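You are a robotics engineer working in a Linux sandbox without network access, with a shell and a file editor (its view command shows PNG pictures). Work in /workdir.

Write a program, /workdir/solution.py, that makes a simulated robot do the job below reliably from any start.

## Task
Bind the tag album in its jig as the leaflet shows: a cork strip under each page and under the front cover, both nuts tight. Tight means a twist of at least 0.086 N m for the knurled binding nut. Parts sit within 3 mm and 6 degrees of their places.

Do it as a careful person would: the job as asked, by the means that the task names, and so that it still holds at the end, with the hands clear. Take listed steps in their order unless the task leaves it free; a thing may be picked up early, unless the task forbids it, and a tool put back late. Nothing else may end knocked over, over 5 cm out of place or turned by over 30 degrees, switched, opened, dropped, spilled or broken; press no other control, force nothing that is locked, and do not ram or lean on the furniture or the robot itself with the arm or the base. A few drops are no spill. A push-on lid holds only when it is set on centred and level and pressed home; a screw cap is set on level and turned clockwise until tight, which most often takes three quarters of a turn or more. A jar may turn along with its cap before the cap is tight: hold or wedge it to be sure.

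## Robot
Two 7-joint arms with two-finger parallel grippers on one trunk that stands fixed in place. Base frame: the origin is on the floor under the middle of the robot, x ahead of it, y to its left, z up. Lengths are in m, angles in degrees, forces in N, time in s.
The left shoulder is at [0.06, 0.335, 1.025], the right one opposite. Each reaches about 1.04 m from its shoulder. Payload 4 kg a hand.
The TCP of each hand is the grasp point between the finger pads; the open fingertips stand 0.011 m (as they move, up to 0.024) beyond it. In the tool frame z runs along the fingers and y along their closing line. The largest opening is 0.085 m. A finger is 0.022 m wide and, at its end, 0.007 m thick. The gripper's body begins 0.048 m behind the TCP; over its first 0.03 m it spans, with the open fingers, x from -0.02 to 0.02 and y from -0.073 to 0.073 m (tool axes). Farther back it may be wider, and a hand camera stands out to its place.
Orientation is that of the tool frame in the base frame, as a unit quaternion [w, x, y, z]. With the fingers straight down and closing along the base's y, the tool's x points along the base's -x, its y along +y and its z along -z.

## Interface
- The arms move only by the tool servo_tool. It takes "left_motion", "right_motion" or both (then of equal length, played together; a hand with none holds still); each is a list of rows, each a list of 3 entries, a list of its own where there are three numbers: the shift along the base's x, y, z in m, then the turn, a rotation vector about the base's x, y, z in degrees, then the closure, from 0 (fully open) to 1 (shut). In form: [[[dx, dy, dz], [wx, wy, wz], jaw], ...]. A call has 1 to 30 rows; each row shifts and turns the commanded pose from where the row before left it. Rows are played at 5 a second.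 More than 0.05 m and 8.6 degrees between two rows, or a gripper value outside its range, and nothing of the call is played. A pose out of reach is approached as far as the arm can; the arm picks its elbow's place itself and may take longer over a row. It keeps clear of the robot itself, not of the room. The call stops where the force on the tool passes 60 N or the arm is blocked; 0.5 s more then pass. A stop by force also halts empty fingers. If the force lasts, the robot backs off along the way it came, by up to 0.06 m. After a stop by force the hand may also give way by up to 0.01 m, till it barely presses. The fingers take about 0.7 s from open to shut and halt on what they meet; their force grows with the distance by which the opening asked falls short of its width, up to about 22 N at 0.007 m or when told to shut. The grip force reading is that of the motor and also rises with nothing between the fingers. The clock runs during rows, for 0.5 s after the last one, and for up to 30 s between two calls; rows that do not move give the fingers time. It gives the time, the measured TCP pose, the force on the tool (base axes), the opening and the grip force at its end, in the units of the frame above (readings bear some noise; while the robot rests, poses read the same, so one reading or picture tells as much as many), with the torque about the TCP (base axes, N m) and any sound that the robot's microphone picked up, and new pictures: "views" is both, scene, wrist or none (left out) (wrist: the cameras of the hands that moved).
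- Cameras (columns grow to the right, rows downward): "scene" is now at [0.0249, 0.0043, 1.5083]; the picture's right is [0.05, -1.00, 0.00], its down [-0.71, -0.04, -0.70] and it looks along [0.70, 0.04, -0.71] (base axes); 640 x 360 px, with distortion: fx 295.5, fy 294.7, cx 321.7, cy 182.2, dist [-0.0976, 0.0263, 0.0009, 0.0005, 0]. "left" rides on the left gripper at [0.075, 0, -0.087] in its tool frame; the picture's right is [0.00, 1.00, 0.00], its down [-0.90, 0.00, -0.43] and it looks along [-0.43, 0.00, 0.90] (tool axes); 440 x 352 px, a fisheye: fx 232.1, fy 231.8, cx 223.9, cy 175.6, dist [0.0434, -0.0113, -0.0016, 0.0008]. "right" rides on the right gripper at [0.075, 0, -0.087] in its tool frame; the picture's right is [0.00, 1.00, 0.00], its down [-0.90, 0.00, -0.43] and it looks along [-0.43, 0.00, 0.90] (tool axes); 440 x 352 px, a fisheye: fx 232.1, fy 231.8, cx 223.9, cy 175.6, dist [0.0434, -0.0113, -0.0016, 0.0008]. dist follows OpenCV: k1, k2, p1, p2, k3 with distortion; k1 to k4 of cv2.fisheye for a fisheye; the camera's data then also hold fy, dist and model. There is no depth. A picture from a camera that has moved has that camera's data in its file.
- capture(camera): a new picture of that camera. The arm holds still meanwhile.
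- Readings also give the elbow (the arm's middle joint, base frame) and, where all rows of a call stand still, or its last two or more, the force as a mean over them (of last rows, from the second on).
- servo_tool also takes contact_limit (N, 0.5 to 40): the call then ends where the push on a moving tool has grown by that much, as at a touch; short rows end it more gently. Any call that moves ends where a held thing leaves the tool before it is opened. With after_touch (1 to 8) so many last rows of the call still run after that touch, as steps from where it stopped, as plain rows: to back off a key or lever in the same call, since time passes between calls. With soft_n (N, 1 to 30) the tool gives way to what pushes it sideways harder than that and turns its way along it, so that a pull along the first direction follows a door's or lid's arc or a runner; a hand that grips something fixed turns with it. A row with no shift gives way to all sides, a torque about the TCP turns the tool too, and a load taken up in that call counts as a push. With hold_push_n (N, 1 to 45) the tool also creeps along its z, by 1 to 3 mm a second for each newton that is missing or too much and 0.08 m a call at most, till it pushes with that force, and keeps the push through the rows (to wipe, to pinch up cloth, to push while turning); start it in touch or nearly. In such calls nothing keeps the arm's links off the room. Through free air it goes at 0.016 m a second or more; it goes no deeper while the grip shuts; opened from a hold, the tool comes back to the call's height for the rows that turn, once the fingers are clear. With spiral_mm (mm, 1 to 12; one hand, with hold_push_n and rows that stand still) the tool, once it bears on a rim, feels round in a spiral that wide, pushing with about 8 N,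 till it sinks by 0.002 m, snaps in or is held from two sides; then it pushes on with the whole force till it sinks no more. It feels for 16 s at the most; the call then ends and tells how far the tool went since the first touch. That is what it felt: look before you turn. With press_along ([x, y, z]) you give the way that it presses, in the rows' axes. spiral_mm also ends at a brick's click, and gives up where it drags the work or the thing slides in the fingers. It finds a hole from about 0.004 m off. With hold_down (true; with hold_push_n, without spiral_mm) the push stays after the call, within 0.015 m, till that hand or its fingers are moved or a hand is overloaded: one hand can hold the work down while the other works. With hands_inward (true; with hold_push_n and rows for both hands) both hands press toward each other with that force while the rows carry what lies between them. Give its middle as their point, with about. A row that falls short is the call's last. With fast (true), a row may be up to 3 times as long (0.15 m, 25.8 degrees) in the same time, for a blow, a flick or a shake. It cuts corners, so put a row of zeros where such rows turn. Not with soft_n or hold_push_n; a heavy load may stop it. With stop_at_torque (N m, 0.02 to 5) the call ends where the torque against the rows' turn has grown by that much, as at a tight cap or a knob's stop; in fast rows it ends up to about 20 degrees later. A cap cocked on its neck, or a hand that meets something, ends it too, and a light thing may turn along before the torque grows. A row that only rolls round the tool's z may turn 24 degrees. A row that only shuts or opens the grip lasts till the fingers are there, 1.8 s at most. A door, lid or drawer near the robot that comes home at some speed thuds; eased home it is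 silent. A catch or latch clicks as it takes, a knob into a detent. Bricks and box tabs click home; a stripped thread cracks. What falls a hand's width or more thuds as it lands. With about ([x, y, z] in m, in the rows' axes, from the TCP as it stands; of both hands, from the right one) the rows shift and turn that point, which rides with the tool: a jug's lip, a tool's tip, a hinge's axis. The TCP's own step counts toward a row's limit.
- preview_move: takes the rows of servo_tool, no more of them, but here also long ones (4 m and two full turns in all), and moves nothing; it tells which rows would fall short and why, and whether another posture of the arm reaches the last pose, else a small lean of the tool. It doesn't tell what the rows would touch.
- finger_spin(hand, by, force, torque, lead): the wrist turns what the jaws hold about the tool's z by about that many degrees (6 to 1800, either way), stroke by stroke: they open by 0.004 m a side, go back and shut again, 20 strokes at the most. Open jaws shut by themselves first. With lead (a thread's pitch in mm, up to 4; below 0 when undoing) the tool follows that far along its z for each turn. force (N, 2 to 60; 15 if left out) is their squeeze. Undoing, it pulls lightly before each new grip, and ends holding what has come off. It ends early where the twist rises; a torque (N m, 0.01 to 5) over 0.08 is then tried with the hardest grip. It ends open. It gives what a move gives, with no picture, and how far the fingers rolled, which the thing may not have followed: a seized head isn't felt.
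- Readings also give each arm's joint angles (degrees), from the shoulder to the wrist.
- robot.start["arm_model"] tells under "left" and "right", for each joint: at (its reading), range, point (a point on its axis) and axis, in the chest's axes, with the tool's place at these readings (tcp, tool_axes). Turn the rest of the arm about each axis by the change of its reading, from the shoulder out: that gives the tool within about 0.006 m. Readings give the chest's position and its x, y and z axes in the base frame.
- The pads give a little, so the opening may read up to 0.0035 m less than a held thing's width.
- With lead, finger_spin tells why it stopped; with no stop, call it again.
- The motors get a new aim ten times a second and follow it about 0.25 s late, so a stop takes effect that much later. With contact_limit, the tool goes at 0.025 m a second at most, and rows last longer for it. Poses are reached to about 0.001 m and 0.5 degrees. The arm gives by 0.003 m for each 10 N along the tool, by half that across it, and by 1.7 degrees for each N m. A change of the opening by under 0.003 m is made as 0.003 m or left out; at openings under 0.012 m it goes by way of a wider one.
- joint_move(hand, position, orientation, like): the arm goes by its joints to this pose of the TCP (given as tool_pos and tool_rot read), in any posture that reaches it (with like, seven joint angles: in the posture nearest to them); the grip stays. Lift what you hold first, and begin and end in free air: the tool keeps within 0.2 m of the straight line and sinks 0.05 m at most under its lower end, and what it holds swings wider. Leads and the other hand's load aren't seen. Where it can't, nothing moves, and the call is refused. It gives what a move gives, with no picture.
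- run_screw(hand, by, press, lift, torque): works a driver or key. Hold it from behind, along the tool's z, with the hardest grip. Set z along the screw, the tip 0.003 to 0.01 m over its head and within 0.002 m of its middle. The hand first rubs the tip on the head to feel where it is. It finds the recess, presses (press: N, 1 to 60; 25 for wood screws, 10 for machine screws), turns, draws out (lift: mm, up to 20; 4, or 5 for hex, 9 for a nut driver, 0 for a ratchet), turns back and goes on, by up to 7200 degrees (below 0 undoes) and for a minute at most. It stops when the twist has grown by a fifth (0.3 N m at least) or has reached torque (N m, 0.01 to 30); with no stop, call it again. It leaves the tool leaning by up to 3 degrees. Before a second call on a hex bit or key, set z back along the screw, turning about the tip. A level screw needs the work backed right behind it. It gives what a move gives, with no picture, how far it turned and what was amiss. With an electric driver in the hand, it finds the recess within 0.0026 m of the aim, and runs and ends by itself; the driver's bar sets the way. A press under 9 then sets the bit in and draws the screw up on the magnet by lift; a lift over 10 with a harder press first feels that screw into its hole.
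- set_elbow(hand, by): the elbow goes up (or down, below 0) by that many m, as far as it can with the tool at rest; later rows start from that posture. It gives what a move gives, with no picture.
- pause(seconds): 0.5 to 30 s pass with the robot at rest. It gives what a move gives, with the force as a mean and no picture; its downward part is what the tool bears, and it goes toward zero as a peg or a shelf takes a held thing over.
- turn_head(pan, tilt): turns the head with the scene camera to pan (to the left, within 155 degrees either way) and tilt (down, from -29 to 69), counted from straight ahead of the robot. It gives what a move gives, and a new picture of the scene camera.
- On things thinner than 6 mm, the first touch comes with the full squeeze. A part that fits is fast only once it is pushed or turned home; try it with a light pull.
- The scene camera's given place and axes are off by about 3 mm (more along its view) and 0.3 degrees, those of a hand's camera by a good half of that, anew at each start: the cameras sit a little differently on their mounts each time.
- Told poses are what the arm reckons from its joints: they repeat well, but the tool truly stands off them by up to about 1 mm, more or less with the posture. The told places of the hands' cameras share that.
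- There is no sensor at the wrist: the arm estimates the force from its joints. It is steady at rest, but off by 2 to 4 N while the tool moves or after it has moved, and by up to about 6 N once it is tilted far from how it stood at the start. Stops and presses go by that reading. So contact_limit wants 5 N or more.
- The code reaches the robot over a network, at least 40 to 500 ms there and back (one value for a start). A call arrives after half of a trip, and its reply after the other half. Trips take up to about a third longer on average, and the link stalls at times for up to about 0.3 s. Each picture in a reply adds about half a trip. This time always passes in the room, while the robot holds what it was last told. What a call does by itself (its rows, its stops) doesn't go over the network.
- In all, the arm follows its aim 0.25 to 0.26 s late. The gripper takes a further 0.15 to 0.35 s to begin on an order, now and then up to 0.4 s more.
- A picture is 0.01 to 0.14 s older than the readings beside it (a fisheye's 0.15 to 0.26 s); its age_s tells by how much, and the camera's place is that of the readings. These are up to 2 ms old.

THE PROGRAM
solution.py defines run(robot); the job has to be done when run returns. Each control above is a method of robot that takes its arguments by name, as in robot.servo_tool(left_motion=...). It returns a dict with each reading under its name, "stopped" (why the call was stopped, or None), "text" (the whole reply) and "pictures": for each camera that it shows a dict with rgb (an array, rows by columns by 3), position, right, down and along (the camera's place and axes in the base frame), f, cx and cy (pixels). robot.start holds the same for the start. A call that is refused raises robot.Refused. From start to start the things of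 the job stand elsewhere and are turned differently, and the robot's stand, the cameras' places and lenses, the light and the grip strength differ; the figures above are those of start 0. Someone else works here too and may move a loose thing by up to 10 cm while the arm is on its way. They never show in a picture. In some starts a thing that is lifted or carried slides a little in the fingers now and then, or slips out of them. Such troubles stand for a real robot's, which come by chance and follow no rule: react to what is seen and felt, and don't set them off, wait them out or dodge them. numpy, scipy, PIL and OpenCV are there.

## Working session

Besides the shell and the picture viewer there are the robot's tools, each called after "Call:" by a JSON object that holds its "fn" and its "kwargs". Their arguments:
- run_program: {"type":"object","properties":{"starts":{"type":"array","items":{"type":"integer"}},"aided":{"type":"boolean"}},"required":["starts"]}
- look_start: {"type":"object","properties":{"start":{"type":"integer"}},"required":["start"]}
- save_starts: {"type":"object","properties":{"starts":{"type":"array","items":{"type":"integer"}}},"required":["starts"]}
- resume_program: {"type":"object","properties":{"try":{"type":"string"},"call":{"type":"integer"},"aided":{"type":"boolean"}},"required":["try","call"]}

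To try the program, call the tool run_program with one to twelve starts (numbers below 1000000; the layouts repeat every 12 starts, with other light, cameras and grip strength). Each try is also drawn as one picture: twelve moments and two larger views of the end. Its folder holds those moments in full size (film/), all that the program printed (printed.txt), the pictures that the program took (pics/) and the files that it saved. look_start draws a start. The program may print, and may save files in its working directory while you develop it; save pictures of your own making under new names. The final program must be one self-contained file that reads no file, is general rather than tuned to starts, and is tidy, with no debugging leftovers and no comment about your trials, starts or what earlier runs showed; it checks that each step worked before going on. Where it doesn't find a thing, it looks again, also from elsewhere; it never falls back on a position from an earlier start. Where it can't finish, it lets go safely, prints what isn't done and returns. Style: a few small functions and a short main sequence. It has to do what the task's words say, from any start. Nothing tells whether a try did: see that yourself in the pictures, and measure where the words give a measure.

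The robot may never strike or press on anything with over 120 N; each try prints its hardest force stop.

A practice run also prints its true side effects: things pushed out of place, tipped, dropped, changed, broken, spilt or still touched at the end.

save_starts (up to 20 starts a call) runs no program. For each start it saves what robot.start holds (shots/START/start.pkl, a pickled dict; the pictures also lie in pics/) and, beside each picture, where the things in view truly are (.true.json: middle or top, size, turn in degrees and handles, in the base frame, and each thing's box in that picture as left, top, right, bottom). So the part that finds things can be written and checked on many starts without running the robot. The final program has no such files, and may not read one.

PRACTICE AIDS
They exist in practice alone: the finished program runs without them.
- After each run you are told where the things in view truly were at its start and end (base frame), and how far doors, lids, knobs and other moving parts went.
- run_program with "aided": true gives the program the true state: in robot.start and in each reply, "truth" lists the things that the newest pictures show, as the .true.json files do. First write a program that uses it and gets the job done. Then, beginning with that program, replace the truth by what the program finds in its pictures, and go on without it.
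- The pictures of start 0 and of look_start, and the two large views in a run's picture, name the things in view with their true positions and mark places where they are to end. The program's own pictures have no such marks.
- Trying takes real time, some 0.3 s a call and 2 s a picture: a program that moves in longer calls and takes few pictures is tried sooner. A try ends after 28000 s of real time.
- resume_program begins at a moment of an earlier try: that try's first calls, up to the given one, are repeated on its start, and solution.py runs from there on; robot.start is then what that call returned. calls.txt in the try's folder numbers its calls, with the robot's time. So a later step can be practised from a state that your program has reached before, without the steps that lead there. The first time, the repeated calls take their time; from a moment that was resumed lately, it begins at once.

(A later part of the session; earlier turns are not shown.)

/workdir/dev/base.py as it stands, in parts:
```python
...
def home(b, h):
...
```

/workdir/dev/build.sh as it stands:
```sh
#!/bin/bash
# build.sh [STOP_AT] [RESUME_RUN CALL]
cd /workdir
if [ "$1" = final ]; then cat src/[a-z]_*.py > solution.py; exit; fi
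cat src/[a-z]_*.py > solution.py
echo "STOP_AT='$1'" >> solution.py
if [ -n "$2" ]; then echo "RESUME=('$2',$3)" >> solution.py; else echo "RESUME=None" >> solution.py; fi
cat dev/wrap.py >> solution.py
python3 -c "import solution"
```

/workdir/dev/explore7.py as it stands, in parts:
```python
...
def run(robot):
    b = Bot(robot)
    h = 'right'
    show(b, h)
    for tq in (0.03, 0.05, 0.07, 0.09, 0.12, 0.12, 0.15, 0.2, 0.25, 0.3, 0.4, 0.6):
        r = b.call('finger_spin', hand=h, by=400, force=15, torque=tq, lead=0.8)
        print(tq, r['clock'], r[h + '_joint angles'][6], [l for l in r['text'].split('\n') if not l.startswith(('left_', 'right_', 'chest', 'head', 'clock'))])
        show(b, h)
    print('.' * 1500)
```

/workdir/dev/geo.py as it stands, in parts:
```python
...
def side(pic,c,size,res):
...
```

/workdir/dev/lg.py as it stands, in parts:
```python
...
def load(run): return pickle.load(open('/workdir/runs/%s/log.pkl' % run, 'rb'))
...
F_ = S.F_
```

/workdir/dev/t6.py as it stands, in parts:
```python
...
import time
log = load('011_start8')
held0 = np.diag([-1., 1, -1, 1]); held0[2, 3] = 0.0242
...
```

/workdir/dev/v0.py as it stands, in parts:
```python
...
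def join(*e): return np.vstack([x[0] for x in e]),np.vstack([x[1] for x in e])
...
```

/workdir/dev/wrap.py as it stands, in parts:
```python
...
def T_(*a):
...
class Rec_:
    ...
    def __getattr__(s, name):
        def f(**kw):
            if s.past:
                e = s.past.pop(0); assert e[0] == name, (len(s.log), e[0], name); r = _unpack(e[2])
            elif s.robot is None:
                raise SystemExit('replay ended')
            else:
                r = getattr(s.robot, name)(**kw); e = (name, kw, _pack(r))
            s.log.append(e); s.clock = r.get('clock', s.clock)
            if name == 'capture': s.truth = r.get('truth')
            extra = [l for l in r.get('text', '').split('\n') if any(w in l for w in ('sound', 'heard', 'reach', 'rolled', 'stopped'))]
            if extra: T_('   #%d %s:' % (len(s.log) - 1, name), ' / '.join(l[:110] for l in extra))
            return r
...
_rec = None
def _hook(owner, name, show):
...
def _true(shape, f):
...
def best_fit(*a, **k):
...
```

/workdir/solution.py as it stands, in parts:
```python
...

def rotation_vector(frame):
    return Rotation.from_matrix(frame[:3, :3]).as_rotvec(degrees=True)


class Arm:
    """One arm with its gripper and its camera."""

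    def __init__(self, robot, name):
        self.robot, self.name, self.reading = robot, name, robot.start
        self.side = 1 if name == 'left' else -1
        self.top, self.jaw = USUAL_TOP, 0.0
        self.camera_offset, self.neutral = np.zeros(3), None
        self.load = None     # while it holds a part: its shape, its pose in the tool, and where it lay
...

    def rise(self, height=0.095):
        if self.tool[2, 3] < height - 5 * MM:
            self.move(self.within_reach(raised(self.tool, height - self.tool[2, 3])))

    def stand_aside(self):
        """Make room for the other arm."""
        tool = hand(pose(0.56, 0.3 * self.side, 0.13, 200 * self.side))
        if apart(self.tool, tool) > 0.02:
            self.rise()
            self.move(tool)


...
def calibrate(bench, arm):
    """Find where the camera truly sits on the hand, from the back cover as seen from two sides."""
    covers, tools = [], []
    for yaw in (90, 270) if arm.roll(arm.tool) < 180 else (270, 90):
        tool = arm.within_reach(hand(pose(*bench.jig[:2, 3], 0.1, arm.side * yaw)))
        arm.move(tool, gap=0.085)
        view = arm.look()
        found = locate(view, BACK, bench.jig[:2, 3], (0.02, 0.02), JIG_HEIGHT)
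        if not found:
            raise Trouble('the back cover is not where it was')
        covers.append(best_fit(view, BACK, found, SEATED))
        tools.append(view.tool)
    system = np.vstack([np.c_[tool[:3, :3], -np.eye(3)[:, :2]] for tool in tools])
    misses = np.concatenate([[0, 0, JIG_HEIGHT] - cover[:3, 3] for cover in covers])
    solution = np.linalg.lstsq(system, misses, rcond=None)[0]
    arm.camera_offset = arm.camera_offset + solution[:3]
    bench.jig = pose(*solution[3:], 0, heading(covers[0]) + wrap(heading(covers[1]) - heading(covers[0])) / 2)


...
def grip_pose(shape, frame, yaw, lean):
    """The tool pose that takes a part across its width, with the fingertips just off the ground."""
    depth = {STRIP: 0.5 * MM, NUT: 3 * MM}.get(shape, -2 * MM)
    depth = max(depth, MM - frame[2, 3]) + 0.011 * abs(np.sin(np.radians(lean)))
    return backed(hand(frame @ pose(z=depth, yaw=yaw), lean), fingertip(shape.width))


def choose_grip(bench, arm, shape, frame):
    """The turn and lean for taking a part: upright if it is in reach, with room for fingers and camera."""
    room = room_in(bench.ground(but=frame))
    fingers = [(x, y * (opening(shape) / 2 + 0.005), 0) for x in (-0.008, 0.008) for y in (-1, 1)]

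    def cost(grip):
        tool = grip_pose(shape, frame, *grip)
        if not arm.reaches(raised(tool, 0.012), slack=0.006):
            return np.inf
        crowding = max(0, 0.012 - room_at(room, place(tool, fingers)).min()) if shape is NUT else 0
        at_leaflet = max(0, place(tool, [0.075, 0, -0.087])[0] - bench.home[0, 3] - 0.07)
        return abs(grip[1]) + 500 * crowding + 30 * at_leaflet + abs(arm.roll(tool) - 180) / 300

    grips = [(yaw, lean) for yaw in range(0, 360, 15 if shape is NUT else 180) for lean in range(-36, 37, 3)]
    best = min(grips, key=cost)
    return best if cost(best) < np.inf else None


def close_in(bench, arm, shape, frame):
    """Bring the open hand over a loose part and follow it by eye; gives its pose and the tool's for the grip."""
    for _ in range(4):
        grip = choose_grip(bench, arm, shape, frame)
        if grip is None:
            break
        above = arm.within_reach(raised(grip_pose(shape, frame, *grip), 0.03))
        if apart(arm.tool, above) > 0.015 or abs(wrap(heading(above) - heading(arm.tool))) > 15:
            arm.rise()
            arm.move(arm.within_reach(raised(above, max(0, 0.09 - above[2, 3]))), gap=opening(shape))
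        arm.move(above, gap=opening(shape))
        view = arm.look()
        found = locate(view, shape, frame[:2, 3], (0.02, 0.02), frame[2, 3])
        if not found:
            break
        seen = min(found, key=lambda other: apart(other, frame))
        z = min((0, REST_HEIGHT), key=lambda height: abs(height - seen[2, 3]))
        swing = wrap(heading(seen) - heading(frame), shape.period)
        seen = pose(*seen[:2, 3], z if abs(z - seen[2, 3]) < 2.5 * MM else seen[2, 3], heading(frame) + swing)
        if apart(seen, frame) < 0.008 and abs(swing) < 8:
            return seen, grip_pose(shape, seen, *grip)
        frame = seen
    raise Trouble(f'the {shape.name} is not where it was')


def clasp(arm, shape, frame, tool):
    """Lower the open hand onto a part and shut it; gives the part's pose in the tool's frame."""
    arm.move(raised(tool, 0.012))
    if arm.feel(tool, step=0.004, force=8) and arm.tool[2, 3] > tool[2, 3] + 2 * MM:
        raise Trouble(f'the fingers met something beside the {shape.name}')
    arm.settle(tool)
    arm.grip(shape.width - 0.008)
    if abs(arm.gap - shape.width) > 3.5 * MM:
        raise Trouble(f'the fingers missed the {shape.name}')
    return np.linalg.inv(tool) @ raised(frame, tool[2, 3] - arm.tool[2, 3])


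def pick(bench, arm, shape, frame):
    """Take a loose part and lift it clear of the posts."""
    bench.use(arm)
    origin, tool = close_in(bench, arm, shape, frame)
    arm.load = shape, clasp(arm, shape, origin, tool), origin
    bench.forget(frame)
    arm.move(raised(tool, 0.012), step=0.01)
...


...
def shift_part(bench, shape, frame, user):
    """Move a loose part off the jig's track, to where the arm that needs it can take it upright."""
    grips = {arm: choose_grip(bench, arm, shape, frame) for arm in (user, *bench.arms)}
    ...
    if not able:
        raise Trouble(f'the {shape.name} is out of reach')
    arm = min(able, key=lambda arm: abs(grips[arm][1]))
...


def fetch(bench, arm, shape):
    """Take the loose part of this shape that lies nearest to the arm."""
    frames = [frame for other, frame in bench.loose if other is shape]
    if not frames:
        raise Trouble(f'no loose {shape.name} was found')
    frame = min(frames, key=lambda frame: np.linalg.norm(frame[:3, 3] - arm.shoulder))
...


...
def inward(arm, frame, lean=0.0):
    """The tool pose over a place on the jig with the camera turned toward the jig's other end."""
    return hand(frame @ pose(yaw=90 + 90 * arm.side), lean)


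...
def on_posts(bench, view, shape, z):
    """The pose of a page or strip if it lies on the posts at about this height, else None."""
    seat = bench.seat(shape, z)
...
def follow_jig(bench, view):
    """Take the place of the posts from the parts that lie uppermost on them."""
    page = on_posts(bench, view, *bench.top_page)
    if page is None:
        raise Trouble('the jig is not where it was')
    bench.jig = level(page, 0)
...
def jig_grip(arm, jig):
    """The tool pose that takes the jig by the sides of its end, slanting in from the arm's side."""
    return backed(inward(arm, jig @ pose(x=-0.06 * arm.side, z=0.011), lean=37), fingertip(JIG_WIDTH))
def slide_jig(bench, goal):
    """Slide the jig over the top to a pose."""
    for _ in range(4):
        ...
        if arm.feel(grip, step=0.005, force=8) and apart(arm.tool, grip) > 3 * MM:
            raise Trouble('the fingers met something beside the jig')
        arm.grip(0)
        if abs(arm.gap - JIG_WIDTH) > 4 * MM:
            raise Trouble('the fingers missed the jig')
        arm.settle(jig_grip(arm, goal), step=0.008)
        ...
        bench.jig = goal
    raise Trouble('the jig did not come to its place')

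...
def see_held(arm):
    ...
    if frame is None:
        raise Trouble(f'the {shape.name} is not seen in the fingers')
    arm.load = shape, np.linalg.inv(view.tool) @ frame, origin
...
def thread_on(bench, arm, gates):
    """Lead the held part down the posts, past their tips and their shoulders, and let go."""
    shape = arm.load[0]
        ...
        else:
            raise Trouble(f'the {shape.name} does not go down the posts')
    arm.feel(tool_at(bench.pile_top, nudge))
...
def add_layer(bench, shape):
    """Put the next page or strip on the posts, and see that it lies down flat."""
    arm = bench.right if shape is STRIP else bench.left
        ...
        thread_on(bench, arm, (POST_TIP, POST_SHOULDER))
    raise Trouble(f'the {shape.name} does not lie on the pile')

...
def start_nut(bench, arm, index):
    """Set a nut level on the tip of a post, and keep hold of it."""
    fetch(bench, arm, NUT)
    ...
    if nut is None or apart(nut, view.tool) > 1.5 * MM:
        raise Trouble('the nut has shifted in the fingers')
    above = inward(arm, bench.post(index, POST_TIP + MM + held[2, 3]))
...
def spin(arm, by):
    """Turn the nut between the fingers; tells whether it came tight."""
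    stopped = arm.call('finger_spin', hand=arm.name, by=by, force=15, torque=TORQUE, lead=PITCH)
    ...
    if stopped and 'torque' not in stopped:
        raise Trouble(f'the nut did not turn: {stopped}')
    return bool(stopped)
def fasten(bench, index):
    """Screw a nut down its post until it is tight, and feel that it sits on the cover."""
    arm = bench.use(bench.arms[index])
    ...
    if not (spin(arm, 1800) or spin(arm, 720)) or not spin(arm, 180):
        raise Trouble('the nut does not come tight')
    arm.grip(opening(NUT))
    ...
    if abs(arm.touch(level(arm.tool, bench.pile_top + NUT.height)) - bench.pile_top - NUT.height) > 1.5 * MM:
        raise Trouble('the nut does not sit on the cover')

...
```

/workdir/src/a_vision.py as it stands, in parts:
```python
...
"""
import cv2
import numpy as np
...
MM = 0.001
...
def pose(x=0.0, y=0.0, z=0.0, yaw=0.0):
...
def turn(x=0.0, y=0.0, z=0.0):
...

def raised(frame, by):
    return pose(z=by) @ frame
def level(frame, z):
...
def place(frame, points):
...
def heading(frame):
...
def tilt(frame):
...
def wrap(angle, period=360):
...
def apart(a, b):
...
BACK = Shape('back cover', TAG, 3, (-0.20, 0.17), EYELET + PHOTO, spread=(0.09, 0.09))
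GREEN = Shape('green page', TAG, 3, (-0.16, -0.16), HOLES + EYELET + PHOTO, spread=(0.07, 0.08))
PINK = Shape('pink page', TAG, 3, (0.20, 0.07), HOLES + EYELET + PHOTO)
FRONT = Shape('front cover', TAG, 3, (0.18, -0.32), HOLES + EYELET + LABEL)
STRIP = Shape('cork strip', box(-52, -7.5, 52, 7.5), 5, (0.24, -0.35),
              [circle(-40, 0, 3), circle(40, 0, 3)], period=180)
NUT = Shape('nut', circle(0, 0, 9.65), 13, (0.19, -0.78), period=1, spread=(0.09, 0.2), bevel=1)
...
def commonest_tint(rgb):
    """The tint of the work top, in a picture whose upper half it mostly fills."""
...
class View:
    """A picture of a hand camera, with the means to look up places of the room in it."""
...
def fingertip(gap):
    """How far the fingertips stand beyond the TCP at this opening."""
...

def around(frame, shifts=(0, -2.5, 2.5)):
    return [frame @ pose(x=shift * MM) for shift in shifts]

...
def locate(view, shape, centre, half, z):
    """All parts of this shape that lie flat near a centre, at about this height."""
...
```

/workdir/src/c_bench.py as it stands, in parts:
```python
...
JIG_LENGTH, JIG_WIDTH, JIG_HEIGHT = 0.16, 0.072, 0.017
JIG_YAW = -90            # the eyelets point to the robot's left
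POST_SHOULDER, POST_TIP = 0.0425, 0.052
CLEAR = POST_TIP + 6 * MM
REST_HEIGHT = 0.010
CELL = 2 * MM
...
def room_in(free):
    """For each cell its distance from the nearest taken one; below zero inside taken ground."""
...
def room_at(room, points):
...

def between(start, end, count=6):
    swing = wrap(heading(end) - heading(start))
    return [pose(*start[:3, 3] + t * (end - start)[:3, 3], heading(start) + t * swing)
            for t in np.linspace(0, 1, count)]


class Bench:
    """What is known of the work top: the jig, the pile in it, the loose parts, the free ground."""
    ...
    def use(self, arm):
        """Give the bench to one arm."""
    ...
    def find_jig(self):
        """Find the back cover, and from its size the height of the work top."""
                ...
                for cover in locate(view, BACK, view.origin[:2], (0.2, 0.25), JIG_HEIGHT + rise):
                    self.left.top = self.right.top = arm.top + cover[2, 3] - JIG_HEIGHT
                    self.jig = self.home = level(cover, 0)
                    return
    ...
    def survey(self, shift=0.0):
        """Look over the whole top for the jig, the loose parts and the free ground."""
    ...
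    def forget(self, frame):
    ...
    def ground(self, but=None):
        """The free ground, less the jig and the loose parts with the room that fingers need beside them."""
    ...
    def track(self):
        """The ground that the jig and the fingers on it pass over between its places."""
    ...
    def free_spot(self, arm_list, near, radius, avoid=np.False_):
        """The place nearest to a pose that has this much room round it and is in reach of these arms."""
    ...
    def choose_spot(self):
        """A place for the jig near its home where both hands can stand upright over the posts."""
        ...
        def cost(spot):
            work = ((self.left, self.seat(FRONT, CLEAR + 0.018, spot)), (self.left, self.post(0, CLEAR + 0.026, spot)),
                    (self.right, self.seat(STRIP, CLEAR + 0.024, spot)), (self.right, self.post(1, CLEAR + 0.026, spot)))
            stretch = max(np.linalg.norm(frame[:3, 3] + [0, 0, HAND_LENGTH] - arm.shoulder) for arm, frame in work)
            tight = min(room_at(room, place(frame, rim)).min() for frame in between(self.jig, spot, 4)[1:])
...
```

View /workdir/pics/held.png

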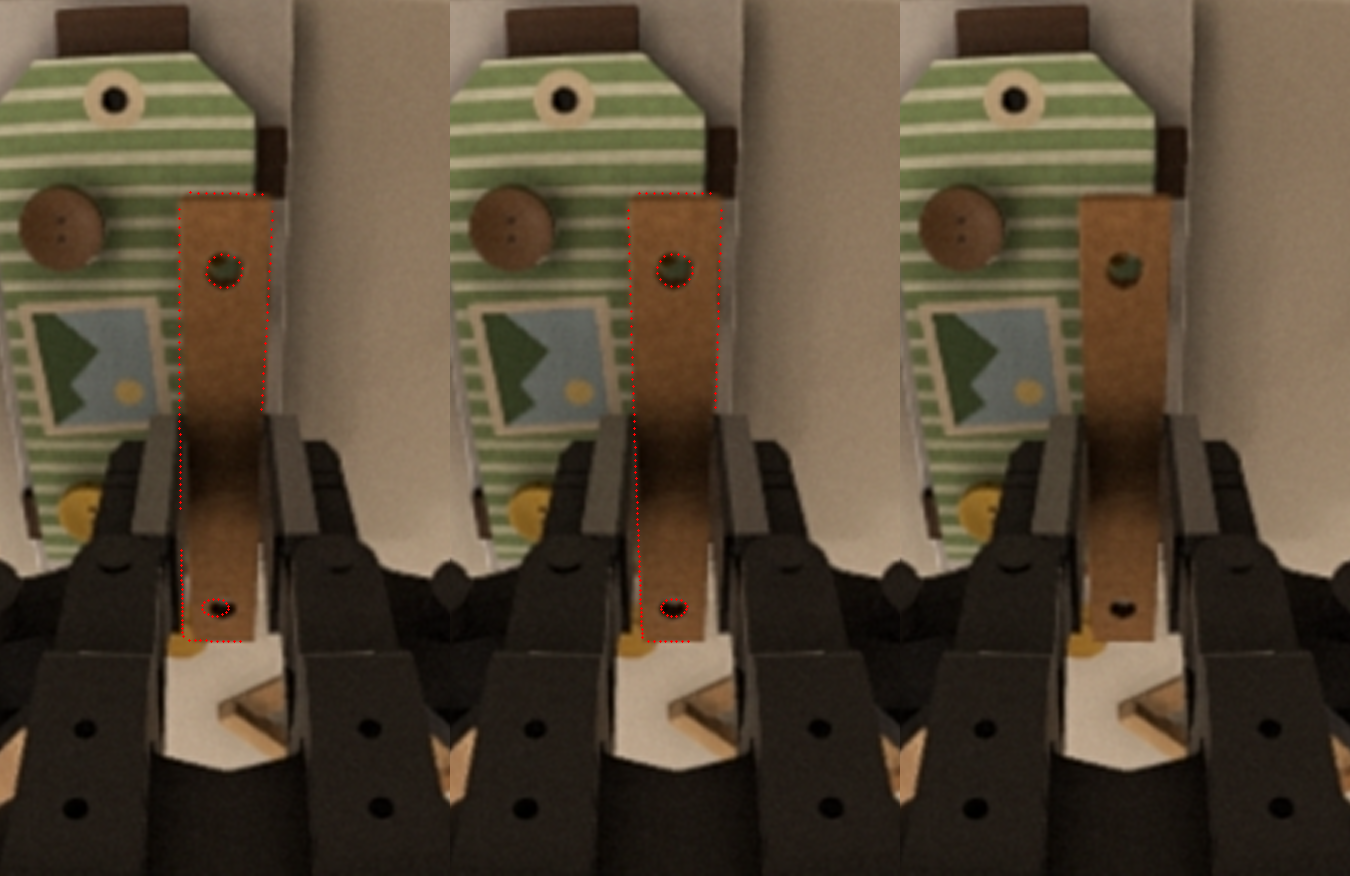

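```bash
cd /workdir && cp -r src dev/src_v1 && python3 - <<'EOF'
import re
a = open('src/a_vision.py').read()
a = a.replace('''def raised(frame, by):''', '''def rotation_vector(frame):
    return Rotation.from_matrix(frame[:3, :3]).as_rotvec(degrees=True)


def mix(a, b, share):
    """The pose that lies this share of the way from a to b."""
    frame = turn(*share * rotation_vector(b @ np.linalg.inv(a))) @ a
    frame[:3, 3] = a[:3, 3] + share * (b - a)[:3, 3]
    return frame


def raised(frame, by):''')
a = a.replace('''def around(frame, shifts=(0, -2.5, 2.5)):
    return [frame @ pose(x=shift * MM) for shift in shifts]''', '''def around(frame):
    return [frame @ pose(x * MM, y * MM) for x, y in ((0, 0), (-2.5, 0), (2.5, 0), (0, -1.5), (0, 1.5))]''')
open('src/a_vision.py', 'w').write(a)
EOF
cat > src/b_arm.py <<'EOF'


# ---------------------------------------------------------------- the arms

REACH = 0.724            # from the shoulder to the wrist, a little short of the stretched arm
HAND_LENGTH = 0.3095     # from the wrist to the TCP
USUAL_TOP = 0.8          # where the search for the work top begins


class Trouble(Exception):
    """A step did not work."""


def hand(frame, lean=0.0):
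    """The tool pose that points down on a frame and closes along its y, leaning toward its camera."""
    return frame @ np.diag([-1.0, 1.0, -1.0, 1.0]) @ turn(y=lean)


def backed(tool, by):
    return tool @ pose(z=-by)


class Arm:
    """One arm with its gripper and its camera."""

    def __init__(self, robot, name):
        self.robot, self.name, self.reading = robot, name, robot.start
        self.side = 1 if name == 'left' else -1
        self.top, self.jaw = USUAL_TOP, 0.0
        self.camera_offset, self.neutral = np.zeros(3), None
        self.aim = self.tool     # the commanded pose; the measured one scatters round it
        self.load = None         # while it holds a part: its shape, its pose in the tool, and where it lay

    def call(self, control, **arguments):
        """Run a control; gives the reason if it was stopped."""
        try:
            self.reading = getattr(self.robot, control)(**arguments)
        except self.robot.Refused as refusal:
            raise Trouble(f'{control} was refused: {refusal}')
        return self.reading['stopped']

    @property
    def gap(self):
        return self.reading[f'{self.name}_finger_gap']

    @property
    def tool(self):
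        frame = pose(*self.reading[f'{self.name}_tool_pos'])
        frame[:3, :3] = Rotation.from_quat(np.roll(self.reading[f'{self.name}_tool_rot'], -1)).as_matrix()
        return raised(frame, -self.top)

    @property
    def shoulder(self):
        return np.array([0.06, 0.335 * self.side, 1.025 - self.top])

    def correct_top(self, rise):
        self.top += rise
        self.aim = raised(self.aim, -rise)

    def stretch(self, tool):
        return np.linalg.norm(backed(tool, HAND_LENGTH)[:3, 3] - self.shoulder)

    def roll(self, tool):
        """How far the wrist stands from one end of its turn for this pose, 0 to 360 degrees."""
        x, y, _ = backed(tool, HAND_LENGTH)[:3, 3] - self.shoulder
        return self.side * (heading(tool) - np.degrees(np.arctan2(y, x))) % 360

    def reaches(self, tool, slack=0.0):
        return self.stretch(tool) <= REACH + slack and 25 < self.roll(tool) < 335

    def within_reach(self, tool):
        """The pose, drawn level toward the shoulder as far as is needed."""
        way = self.shoulder[:2] - tool[:2, 3]
        for _ in range(200):
            if self.stretch(tool) <= REACH:
                break
            tool = pose(*way / np.linalg.norm(way) * 2 * MM) @ tool
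        return tool

    def rows_to(self, goal, step):
        """Rows along the straight line, turning the way round that the wrist can go."""
        start = self.aim
        roll = 180 - self.reading[f'{self.name}_joint angles'][6]
        roll += wrap(self.roll(start) - roll)
        swing = wrap(heading(goal) - heading(start))
        swing += 360 * round((self.side * (self.roll(goal) - roll) - swing) / 360)
        rest = rotation_vector(np.linalg.inv(pose(yaw=swing) @ start) @ goal)
        shift = goal[:3, 3] - start[:3, 3]
        count = int(max(np.linalg.norm(shift) / step, (abs(swing) + np.linalg.norm(rest)) / 8)) + 1
        frames = [pose(yaw=swing * t) @ start @ turn(*rest * t) for t in np.linspace(0, 1, count + 1)]
        return [[(shift / count).tolist(), rotation_vector(after @ np.linalg.inv(before)).tolist(), self.jaw]
                for before, after in zip(frames, frames[1:])]

    def play(self, rows, **options):
        for first in range(0, len(rows), 30):
            stopped = self.call('servo_tool', **{f'{self.name}_motion': rows[first:first + 30]}, **options)
            if stopped:
                return stopped
        return None

    def move(self, goal, step=0.04, gap=None):
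        if gap is not None:
            self.jaw = float(np.clip(1 - gap / 0.085, 0, 1))
        stopped = self.play(self.rows_to(goal, step))
        miss = np.linalg.norm((self.tool - goal)[:3, 3])
        self.aim = self.tool if stopped or miss > 3 * MM else mix(goal, self.tool, 0.2)
        if stopped or miss > 8 * MM:
            raise Trouble(f'the {self.name} hand did not arrive: {stopped or "it fell short"}')

    def feel(self, goal, step=0.003, force=6):
        """Move gently; tells whether something was met on the way."""
        start, way = self.aim, (goal - self.aim)[:3, 3]
        met = bool(self.play(self.rows_to(goal, step), contact_limit=force))
        self.aim = mix(start, goal, (self.tool - start)[:3, 3] @ way / (way @ way + 1e-9)) if met else goal
        return met

    def grip(self, gap):
        self.jaw = float(np.clip(1 - gap / 0.085, 0, 1))
        self.play([[[0, 0, 0], [0, 0, 0], self.jaw]])

    def look(self):
        self.call('pause', seconds=0.5)
        picture = self.robot.capture(camera=self.name)['pictures'][self.name]
        if self.neutral is None:
            self.neutral = commonest_tint(picture['rgb'])
        origin = picture['position'] - np.array([0, 0, self.top]) + self.tool[:3, :3] @ self.camera_offset
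        return View(picture, origin, self.tool, self.gap, self.neutral)

    def touch(self, spot):
        """The height at which the shut fingertips meet what lies at about this spot."""
        tool = raised(hand(spot), fingertip(0))
        self.move(raised(tool, 0.02), gap=0)
        self.move(raised(tool, 0.01))
        heights = []
        while len(heights) < 2 or abs(heights[-1] - heights[-2]) > 0.7 * MM:
            if len(heights) > 5 or not self.feel(raised(tool, -0.012), step=1.2 * MM):
                raise Trouble('the fingertips found no firm surface')
            heights.append(self.tool[2, 3] - fingertip(0))
            self.move(raised(self.aim, 4 * MM))
        return heights[-1] + 0.7 * MM

    def unfold(self):
        """Go to the posture from which the whole bench is worked: elbow up, wrist free to turn."""
        tool = hand(pose(0.45, 0.33 * self.side, 1.03, 90 * self.side))
        orientation = np.roll(Rotation.from_matrix(tool[:3, :3]).as_quat(), 1)
        self.call('joint_move', hand=self.name, position=tool[:3, 3].tolist(),
                  orientation=orientation.tolist(), like=[-10, 15, -10, 90, 3, 75, 85])
        self.aim = self.tool

    def rise(self, height=0.095):
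        """Lift the hand straight off the work, and then above the posts."""
        for goal in (min(height, self.aim[2, 3] + 0.025), height):
            if self.aim[2, 3] < goal - 5 * MM and (goal == height or self.stretch(raised(self.aim, 0.06)) > REACH):
                self.move(self.within_reach(raised(self.aim, goal - self.aim[2, 3])))

    def stand_aside(self):
        """Make room for the other arm."""
        tool = hand(pose(0.56, 0.3 * self.side, 0.13, 200 * self.side))
        if apart(self.tool, tool) > 0.02:
            self.rise()
            self.move(tool)
EOF
python3 - <<'EOF'
p='/workdir/src/b_arm.py'
b=open(p).read()
old=b[b.index("    def rise(self"):b.index("    def stand_aside")]
new='''    def lift(self, by, step=0.04):
        self.move(self.within_reach(raised(self.aim, by)), step)

    def rise(self, height=0.095):
        """Bring the fingertips above the posts."""
        if self.aim[2, 3] < height - 5 * MM:
            self.lift(height - self.aim[2, 3])

'''
open(p,'w').write(b.replace(old,new))
p='/workdir/src/c_bench.py'
c=open(p).read()
c=c.replace("CLEAR = POST_TIP + 6 * MM\n","CARRY = POST_TIP + 0.016     # the height of a carried part\nVIEW = POST_TIP + 0.03       # the height of the TCP for a close look at the pile\n")
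old=c[c.index("def between("):c.index("class Bench")]
c=c.replace(old,'''def between(start, end, count=6):
    return [mix(start, end, share) for share in np.linspace(0, 1, count)]


''')
c=c.replace('''                    self.left.top = self.right.top = arm.top + cover[2, 3] - JIG_HEIGHT
''','''                    for each in self.arms:
                        each.correct_top(cover[2, 3] - JIG_HEIGHT)
''')
old=c[c.index("            work = ((self.left"):c.index("            stretch = max(np.linalg")]
c=c.replace(old,'''            work = ((self.left, self.seat(FRONT, VIEW, spot)), (self.left, self.post(0, VIEW, spot)),
                    (self.right, self.seat(STRIP, VIEW, spot)), (self.right, self.post(1, VIEW, spot)))
''')
c=c.replace("stretch = max(np.linalg.norm(frame[:3, 3] + [0, 0, HAND_LENGTH] - arm.shoulder) for arm, frame in work)","stretch = max(arm.stretch(hand(frame)) for arm, frame in work)")
open(p,'w').write(c)
EOF
cat > src/d_job.py <<'EOF'


# ---------------------------------------------------------------- loose parts

def opening(shape):
    return shape.width + 0.014


def grip_pose(shape, frame, yaw, lean):
    """The tool pose that takes a part across its width, with the fingertips just off the ground."""
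    depth = {STRIP: 0.5 * MM, NUT: 3 * MM}.get(shape, -2 * MM)
    depth = max(depth, MM - frame[2, 3]) + 0.011 * abs(np.sin(np.radians(lean)))
    return backed(hand(frame @ pose(z=depth, yaw=yaw), lean), fingertip(shape.width))


def choose_grip(bench, arm, shape, frame):
    """The turn and lean for taking a part: upright if it is in reach, with room for fingers and camera."""
    room = room_in(bench.ground(but=frame))
    fingers = [(x, y * (opening(shape) / 2 + 0.005), 0) for x in (-0.008, 0.008) for y in (-1, 1)]

    def cost(grip):
        tool = grip_pose(shape, frame, *grip)
        if not arm.reaches(raised(tool, 0.012), slack=0.006):
            return np.inf
        crowding = max(0, 0.012 - room_at(room, place(tool, fingers)).min()) if shape is NUT else 0
        at_leaflet = max(0, place(tool, [0.075, 0, -0.087])[0] - bench.home[0, 3] - 0.07)
        return abs(grip[1]) + 500 * crowding + 30 * at_leaflet + abs(arm.roll(tool) - 180) / 300

    grips = [(yaw, lean) for yaw in range(0, 360, 15 if shape is NUT else 180) for lean in range(-36, 37, 3)]
    best = min(grips, key=cost)
    return best if cost(best) < np.inf else None


def close_in(bench, arm, shape, frame):
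    """Bring the open hand over a loose part and follow it by eye; gives its pose and the tool's for the grip."""
    for _ in range(4):
        grip = choose_grip(bench, arm, shape, frame)
        if grip is None:
            break
        above = arm.within_reach(raised(grip_pose(shape, frame, *grip), 0.03))
        if apart(arm.tool, above) > 0.015 or abs(wrap(heading(above) - heading(arm.tool))) > 15:
            arm.rise()
            arm.move(arm.within_reach(raised(above, max(0, 0.09 - above[2, 3]))), gap=opening(shape))
        arm.move(above, gap=opening(shape))
        view = arm.look()
        found = locate(view, shape, frame[:2, 3], (0.02, 0.02), frame[2, 3])
        if not found:
            break
        seen = min(found, key=lambda other: apart(other, frame))
        z = min((0, REST_HEIGHT), key=lambda height: abs(height - seen[2, 3]))
        swing = wrap(heading(seen) - heading(frame), shape.period)
        seen = pose(*seen[:2, 3], z if abs(z - seen[2, 3]) < 2.5 * MM else seen[2, 3], heading(frame) + swing)
        if apart(seen, frame) < 0.008 and abs(swing) < 8:
            return seen, grip_pose(shape, seen, *grip)
        frame = seen
    raise Trouble(f'the {shape.name} is not where it was')


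def clasp(arm, shape, frame, tool):
    """Lower the open hand onto a part and shut it."""
    arm.move(raised(tool, 0.012), gap=opening(shape))
    if arm.feel(tool, step=0.004, force=8) and arm.tool[2, 3] > tool[2, 3] + 2 * MM:
        raise Trouble(f'the fingers met something beside the {shape.name}')
    arm.grip(shape.width - 0.008)
    if abs(arm.gap - shape.width) > 3.5 * MM:
        raise Trouble(f'the fingers missed the {shape.name}')
    arm.load = shape, np.linalg.inv(tool) @ raised(frame, tool[2, 3] - arm.tool[2, 3]), frame


def pick(bench, arm, shape, frame):
    """Take a loose part and lift it clear of the posts."""
    origin, tool = close_in(bench, bench.use(arm), shape, frame)
    clasp(arm, shape, origin, tool)
    bench.forget(frame)
    arm.move(raised(tool, 0.012), step=0.01)
    arm.lift(CARRY - origin[2, 3] - 0.012, step=0.02)


def release(arm):
    """Open the fingers a little and draw them straight up."""
    arm.load = None
    arm.grip(arm.gap + 0.012)
    arm.lift(0.02)


def set_down(arm, spot):
    tool = spot @ np.linalg.inv(arm.load[1])
    arm.move(arm.within_reach(raised(tool, CARRY - spot[2, 3])))
    arm.move(raised(tool, 0.012), step=0.02)
    arm.feel(raised(tool, 0.3 * MM))
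    release(arm)


def shift_part(bench, shape, frame, user):
    """Move a loose part off the jig's track, to where the arm that needs it can take it upright."""
    grips = {arm: choose_grip(bench, arm, shape, frame) for arm in (user, *bench.arms)}
    able = [arm for arm, grip in grips.items() if grip is not None]
    if not able:
        raise Trouble(f'the {shape.name} is out of reach')
    arm = min(able, key=lambda arm: abs(grips[arm][1]))
    spot = bench.free_spot([arm, user], level(frame, 0), shape.length / 2 + 0.02, bench.track())
    pick(bench, arm, shape, frame)
    set_down(arm, pose(*spot[:3, 3], heading(arm.load[2])))
    bench.loose.append((shape, spot))
    return spot


def fetch(bench, arm, shape):
    """Take the loose part of this shape that lies nearest to the arm."""
    frames = [frame for other, frame in bench.loose if other is shape]
    if not frames:
        raise Trouble(f'no loose {shape.name} was found')
    frame = min(frames, key=lambda frame: np.linalg.norm(frame[:3, 3] - arm.shoulder))
    grip = choose_grip(bench, arm, shape, frame)
    if grip is None or abs(grip[1]) > (0 if shape is NUT else 6):
        frame = shift_part(bench, shape, frame, arm)
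    pick(bench, arm, shape, frame)


# ---------------------------------------------------------------- the jig

SEATED = (3, 3, 3, 0.2, 0.2, 3)


def inward(arm, frame, lean=0.0):
    """The tool pose over a place on the jig with the camera turned toward the jig's other end."""
    return hand(frame @ pose(yaw=90 + 90 * arm.side), lean)


def see_pile(arm, tool):
    """Look down from a tool pose, at the height for a close look."""
    arm.move(arm.within_reach(raised(tool, VIEW - tool[2, 3])), gap=0.085)
    return arm.look()


def on_posts(bench, view, shape, z):
    """The pose of a page or strip if it lies on the posts at about this height, else None."""
    seat = bench.seat(shape, z)
    frame = best_fit(view, shape, around(seat), SEATED)
    if frame is None:
        frame = next(iter(locate(view, shape, seat[:2, 3], (0.012, 0.012), z)), None)
    if frame is None or abs(frame[2, 3] - z) > 6 * MM or tilt(frame) > 2:
        return None
    return frame @ pose(yaw=180 * round((heading(seat) - heading(frame)) / 180) if shape is STRIP else 0)


def follow_jig(bench, view):
    """Take the place of the posts from the parts that lie uppermost on them."""
    page = on_posts(bench, view, *bench.top_page)
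    if page is None:
        raise Trouble('the jig is not where it was')
    bench.jig = level(page, 0)
    strip = on_posts(bench, view, *bench.pile[-1]) if bench.pile[-1][0] is STRIP else None
    if strip is not None:
        bench.jig = mix(bench.jig, level(strip @ np.linalg.inv(bench.seat(STRIP, 0, np.eye(4))), 0), 0.5)


def jig_grip(arm, jig):
    """The tool pose that takes the jig by the sides of its end, slanting in from the arm's side."""
    return backed(inward(arm, jig @ pose(x=-0.06 * arm.side, z=0.011), lean=37), fingertip(JIG_WIDTH))


def slide_jig(bench, goal):
    """Slide the jig over the top to a pose."""
    for _ in range(4):
        arm = min(bench.arms, key=lambda arm: max(arm.stretch(jig_grip(arm, end)) for end in (bench.jig, goal))
                  + 0.02 * (arm is bench.right))
        follow_jig(bench, see_pile(bench.use(arm), inward(arm, bench.jig)))
        if apart(bench.jig, goal) < 4 * MM and abs(wrap(heading(bench.jig) - heading(goal))) < 3:
            return
        grip = jig_grip(arm, bench.jig)
        arm.move(arm.within_reach(raised(backed(grip, 0.06), 0.04)), gap=0.085)
        arm.move(backed(grip, 0.035), step=0.02)
        if arm.feel(grip, step=0.005, force=8) and apart(arm.tool, grip) > 3 * MM:
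            raise Trouble('the fingers met something beside the jig')
        arm.grip(0)
        if abs(arm.gap - JIG_WIDTH) > 4 * MM:
            raise Trouble('the fingers missed the jig')
        arm.move(jig_grip(arm, goal), step=0.008)
        arm.grip(0.085)
        arm.move(backed(arm.aim, 0.06), step=0.02)
        bench.jig = goal
    raise Trouble('the jig did not come to its place')


def clear_track(bench):
    """Move the loose parts out of the jig's way."""
    room = room_in(~bench.track())
    nuts = sorted((frame for shape, frame in bench.loose if shape is NUT), key=lambda frame: -frame[1, 3])
    for shape, frame in list(bench.loose):
        if room_at(room, place(frame, shape.edges[shape.rim, :3])).min() < 2 * MM:
            on_right = shape is STRIP or (shape is NUT and frame is nuts[-1])
            shift_part(bench, shape, frame, bench.arms[on_right])


def draw_jig_near(bench):
    """Draw the jig to where both hands can stand upright over its posts."""
    if bench.spot is None:
        bench.choose_spot()
    clear_track(bench)
    slide_jig(bench, bench.spot)


def put_jig_back(bench):
    slide_jig(bench, bench.home)


def feel_top(bench, arm):
    """Feel how high the work top stands for this arm."""
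    spot = bench.free_spot([arm], pose(*bench.jig[:2, 3] + [-0.06, 0.11 * arm.side], 0, 180), 0.028)
    bench.use(arm).move(arm.within_reach(hand(raised(spot, 0.09))), gap=0)
    arm.correct_top(arm.touch(spot))


def tune_camera(bench, arm):
    """Find where the camera truly sits on the hand, from the back cover as seen from two sides."""
    covers, tools = [], []
    for yaw in (0, 180) if arm is bench.left else (180, 0):
        view = see_pile(bench.use(arm), inward(arm, bench.jig @ pose(yaw=yaw)))
        covers.append(on_posts(bench, view, BACK, JIG_HEIGHT))
        tools.append(view.tool)
        if covers[-1] is None:
            raise Trouble('the back cover is not where it was')
    system = np.vstack([np.c_[tool[:3, :3], -np.eye(3)[:, :2]] for tool in tools])
    misses = np.concatenate([[0, 0, JIG_HEIGHT] - cover[:3, 3] for cover in covers])
    solution = np.linalg.lstsq(system, misses, rcond=None)[0]
    arm.camera_offset = arm.camera_offset + solution[:3]
    bench.jig = pose(*solution[3:], 0, heading(mix(*covers, 0.5)))


# ---------------------------------------------------------------- pages and strips

HELD = (3, 1, 3, 1, 3, 0.3)
NUDGES = [(0, 0), (0, 0), (0, 0.6), (0, -0.6), (0.6, 0), (-0.6, 0), (0.5, 0.5), (-0.5, -0.5), (0.5, -0.5),
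          (-0.5, 0.5), (0, 1.1), (0, -1.1), (1.1, 0), (-1.1, 0)]


def see_held(arm):
    """Measure anew how the held part sits in the fingers; gives its pose."""
    shape, held, origin = arm.load
    view = arm.look()
    frame = best_fit(view, shape, around(view.tool @ held), HELD)
    if frame is None:
        guesses = [view.tool @ held @ pose(x * MM, 0, z * MM) @ turn(y=pitch)
                   for x in range(-12, 13, 4) for z in (0, -4) for pitch in (0, -6, 6)]
        frame = best_fit(view, shape, guesses, HELD)
    if frame is None:
        raise Trouble(f'the {shape.name} is not seen in the fingers')
    arm.load = shape, np.linalg.inv(view.tool) @ frame, origin
    return frame


def thread_on(bench, arm):
    """Lead the held part down the posts, past their tips and their shoulders, and let go."""
    shape = arm.load[0]
    seat = bench.seat(shape, bench.pile_top)
    holes = place(np.linalg.inv(seat), [bench.post(index, bench.pile_top)[:3, 3] for index in (0, 1)])
    if shape is STRIP and arm.roll(seat @ np.linalg.inv(arm.load[1])) > 180:
        seat = seat @ pose(yaw=180)

    def tool_at(z, nudge=(0, 0)):
        return level(seat, z) @ pose(*np.multiply(nudge, MM)) @ np.linalg.inv(arm.load[1])

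    def height():
        return place(see_held(arm), holes)[:, 2].max()

    if (arm.tool @ arm.load[1])[2, 3] > POST_TIP + 5 * MM:
        arm.move(arm.within_reach(tool_at(CARRY)))
    z, nudge = height(), (0, 0)
    for gate in (POST_TIP, POST_SHOULDER):
        nudges = iter(NUDGES)
        while z > max(gate - 2 * MM, bench.pile_top + 0.9 * MM):
            nudge = next(nudges, None)
            if nudge is None:
                raise Trouble(f'the {shape.name} does not go down the posts')
            arm.move(tool_at(gate + 2 * MM, nudge), step=0.01)
            arm.feel(tool_at(max(gate - 4 * MM, bench.pile_top - 0.5 * MM), nudge), step=MM, force=5)
            z = height()
    if z > bench.pile_top + MM:
        arm.feel(tool_at(bench.pile_top, nudge))
    release(arm)


def add_layer(bench, shape):
    """Put the next page or strip on the posts, and see that it lies down flat."""
    arm = bench.right if shape is STRIP else bench.left
    for _ in range(4):
        view = see_pile(bench.use(arm), hand(bench.seat(shape, 0)))
        frame = on_posts(bench, view, shape, bench.pile_top)
        if frame is not None and abs(frame[2, 3] - bench.pile_top) < 2 * MM:
            bench.pile.append((shape, bench.pile_top))
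            return
        follow_jig(bench, view)
        if apart(bench.jig, bench.spot) > 0.008 or abs(wrap(heading(bench.jig) - JIG_YAW)) > 8:
            draw_jig_near(bench)
            continue
        fetch(bench, arm, shape)
        thread_on(bench, arm)
    raise Trouble(f'the {shape.name} does not lie on the pile')


# ---------------------------------------------------------------- nuts

TORQUE = 0.16            # N m, well over the 0.086 that count as tight
PITCH = 0.8              # mm


def start_nut(bench, arm, index):
    """Set a nut level on the tip of a post, and keep hold of it."""
    fetch(bench, arm, NUT)
    held = arm.load[1]
    arm.move(arm.within_reach(inward(arm, bench.post(index, CARRY + held[2, 3]))))
    view = arm.look()
    nut = best_fit(view, NUT, around(view.tool @ held), (3, 1, 0.2, 0.1, 0.1, 1))
    if nut is None or np.hypot(*place(np.linalg.inv(view.tool), nut[:3, 3])[:2]) > 1.5 * MM:
        raise Trouble('the nut has shifted in the fingers')
    follow_jig(bench, view)
    tip = inward(arm, bench.post(index, POST_TIP + held[2, 3]))
    arm.move(raised(tip, 4 * MM), step=0.01)
    arm.feel(raised(tip, -0.007), step=MM, force=5)
    arm.load = None


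def spin(arm, by):
    """Turn the nut between the fingers; tells whether it came tight."""
    stopped = arm.call('finger_spin', hand=arm.name, by=by, force=15, torque=TORQUE, lead=PITCH)
    arm.aim, arm.jaw = arm.tool, 1 - arm.gap / 0.085
    if stopped and 'torque' not in stopped:
        raise Trouble(f'the nut did not turn: {stopped}')
    return bool(stopped)


def fasten(bench, index):
    """Screw a nut down its post until it is tight, and feel that it sits on the cover."""
    arm = bench.use(bench.arms[index])
    view = see_pile(arm, inward(arm, bench.post(index, 0)))
    follow_jig(bench, view)
    post = bench.post(index, bench.pile_top)
    height = bench.pile_top + 4 * MM + fingertip(NUT.width)
    if best_fit(view, NUT, [raised(post, z * MM) for z in (0, 3, 6)], (1, 1, 3, 0.1, 0.1, 1)) is None:
        start_nut(bench, arm, index)
        spin(arm, 720)
        arm.move(hand(level(arm.tool, height)))
    else:
        arm.move(inward(arm, level(post, height + 0.02)), gap=opening(NUT))
        arm.move(inward(arm, level(post, height)), step=0.01)
    if not (spin(arm, 1800) or spin(arm, 720)) or not spin(arm, 180):
        raise Trouble('the nut does not come tight')
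    release(arm)
    if abs(arm.touch(level(arm.aim, bench.pile_top + NUT.height)) - bench.pile_top - NUT.height) > 2 * MM:
        raise Trouble('the nut does not sit on the cover')


# ---------------------------------------------------------------- the job

def let_go(bench):
    """Set down what a hand still carries, and lift the hands off the work."""
    for arm in bench.arms:
        if arm.load is not None and abs(arm.gap - arm.load[0].width) < 4 * MM:
            shape, held, origin = arm.load
            if (arm.tool @ held)[2, 3] > POST_TIP - 2 * MM:
                with suppress(Trouble):
                    arm.lift(max(0, CARRY - (arm.tool @ held)[2, 3]), step=0.005)
                    set_down(arm, origin)
        with suppress(Trouble):
            release(arm)
            arm.rise()


def attempt(bench, step, *arguments, tries=4):
    """Do a step, and tell whether it worked. After trouble, clear the hands, look afresh and begin it again."""
    for count in range(tries):
        try:
            if count and bench.jig is not None:
                bench.survey(shift=0.04 * ((count - 1) % 2))
            step(bench, *arguments)
            return True
        except Trouble as trouble:
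            print(f'Trouble: {trouble}.')
            let_go(bench)
    return False


def look_around(bench):
    for arm in bench.arms[::-1]:
        arm.unfold()
    bench.find_jig()
    bench.survey()


def run(robot):
    bench = Bench(robot)
    steps = [('finding the parts', look_around)]
    steps += [(f'feeling the top with the {arm.name} hand', feel_top, arm) for arm in bench.arms[::-1]]
    steps += [('drawing the jig near', draw_jig_near)]
    steps += [(f'tuning the {arm.name} camera', tune_camera, arm) for arm in bench.arms]
    steps += [(f'adding a {shape.name}', add_layer, shape) for shape in (STRIP, GREEN, STRIP, PINK, STRIP, FRONT)]
    steps += [(f'tightening the {bench.arms[index].name} nut', fasten, index) for index in (0, 1, 0)]
    while steps and attempt(bench, *steps[0][1:]):
        steps.pop(0)
    undone = [step[0] for step in steps]
    if bench.spot is not None and not attempt(bench, put_jig_back):
        undone.append('putting the jig back')
    for arm in bench.arms:
        with suppress(Trouble):
            arm.stand_aside()
    print('Not done: ' + '; '.join(undone) + '.' if undone else 'The album is bound and both nuts are tight.')
EOF
sed -i 's/^import cv2$/from contextlib import suppress\n\nimport cv2/' src/a_vision.py
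cat > dev/hooks.py <<'EOF'
_hook(Bench, 'survey', lambda r, b, **k: 'jig ' + F_(b.jig) + ' ' + ' '.join(s.name[:3] + '[%d %d %d y%d]' % (*(f[:3, 3] / MM), heading(f)) for s, f in b.loose))
_hook(Bench, 'choose_spot', lambda r, b: F_(b.spot))
_hook(Arm, 'touch', lambda r, a, s: '%s %.2f at %s' % (a.name, r / MM, F_(s)))
_hook(Arm, 'feel', lambda r, a, g, **k: '%s %s off %s F %s' % (a.name, r, F_(a.tool, g), a.reading[a.name + '_ft_force']))
_hook(_G, 'tune_camera', lambda r, b, a: '%s top %.4f offset %s jig %s %s' % (a.name, a.top, np.round(a.camera_offset / MM, 2), F_(b.jig), _true(BACK, b.jig)))
_hook(_G, 'close_in', lambda r, b, a, s, f: '%s %s %s tool %s' % (s.name, F_(r[0]), _true(s, r[0]), F_(r[1])))
_hook(_G, 'clasp', lambda r, a, s, f, t: 'gap %.4f' % a.gap)
_hook(_G, 'on_posts', lambda r, b, v, s, z: '%s q%.2f %s %s' % (s.name, _share[0], F_(r), _true(s, r)))
_hook(_G, 'see_held', lambda r, a: 'q%.2f %s hand %s %s' % (_share[0], F_(r), F_(a.load[1] @ np.diag([-1., 1, -1, 1]) @ pose(yaw=180 * (a.load[1][1, 1] < 0)), np.eye(4)), _true(a.load[0], r)))
_hook(_G, 'let_go', lambda r, b: '')
_hook(_G, 'set_down', lambda r, a, s: F_(s))
_hook(_G, 'start_nut', lambda r, b, a, i: 'q%.2f tool %s post %s' % (_share[0], F_(a.tool), F_(b.post(i, 0))))
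_hook(_G, 'spin', lambda r, a, by: '%s %s tool %s' % (by, r, F_(a.tool)))
_hook(_G, 'attempt', lambda r, b, s, *a: 'STEP %s %s %s' % (s.__name__, [getattr(x, 'name', x) for x in a], r))
_T0 = Trouble.__init__
def _T1(s, *a): _T0(s, *a); T_('#%d %.0fs TROUBLE' % (len(_rec.log) - 1, _rec.clock), *a)
Trouble.__init__ = _T1
EOF
sed -i "s/if any(w in l for w in ('sound', 'heard', 'reach', 'rolled', 'stopped'))\]/if any(w in l for w in ('sound', 'heard', 'reach', 'rolled', 'stopped')) and 'changed by as much as was asked' not in l]/" dev/wrap.py
dev/build.sh "" && python3 -m pyflakes src/*.py 2>/dev/null | head -5; cat src/[a-z]_*.py > /tmp/all.py; python3 -m pyflakes /tmp/all.py; cd dev; python3 - <<'EOF'
from lg import *
log = load('011_start8')
try: S.run(None, past=log[:22])
except BaseException as e: print(repr(e))
EOF
```

```text
#19 28s survey jig [777.0 9.1 0.0 y-91.44 t0.00] nut[668 -54 0 y0] nut[665 0 0 y0] pin[744 148 8 y179] fro[744 232 9 y-179] gre[743 317 11 y-179] cor[768 -239 4 y38] cor[741 -204 3 y38] cor[713 -169 4 y37]
#19 28s attempt STEP look_around [] True
SystemExit('replay ended')
python3.13: No module named pyflakes
```

```bash
cd /workdir && sed -i 's/    if frame is None or abs(frame\[2, 3\] - z) > 6 \* MM or tilt(frame) > 2:/    if frame is None or tilt(frame) > 2:/' src/d_job.py && dev/build.sh ""
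```

```text
(no output)
```

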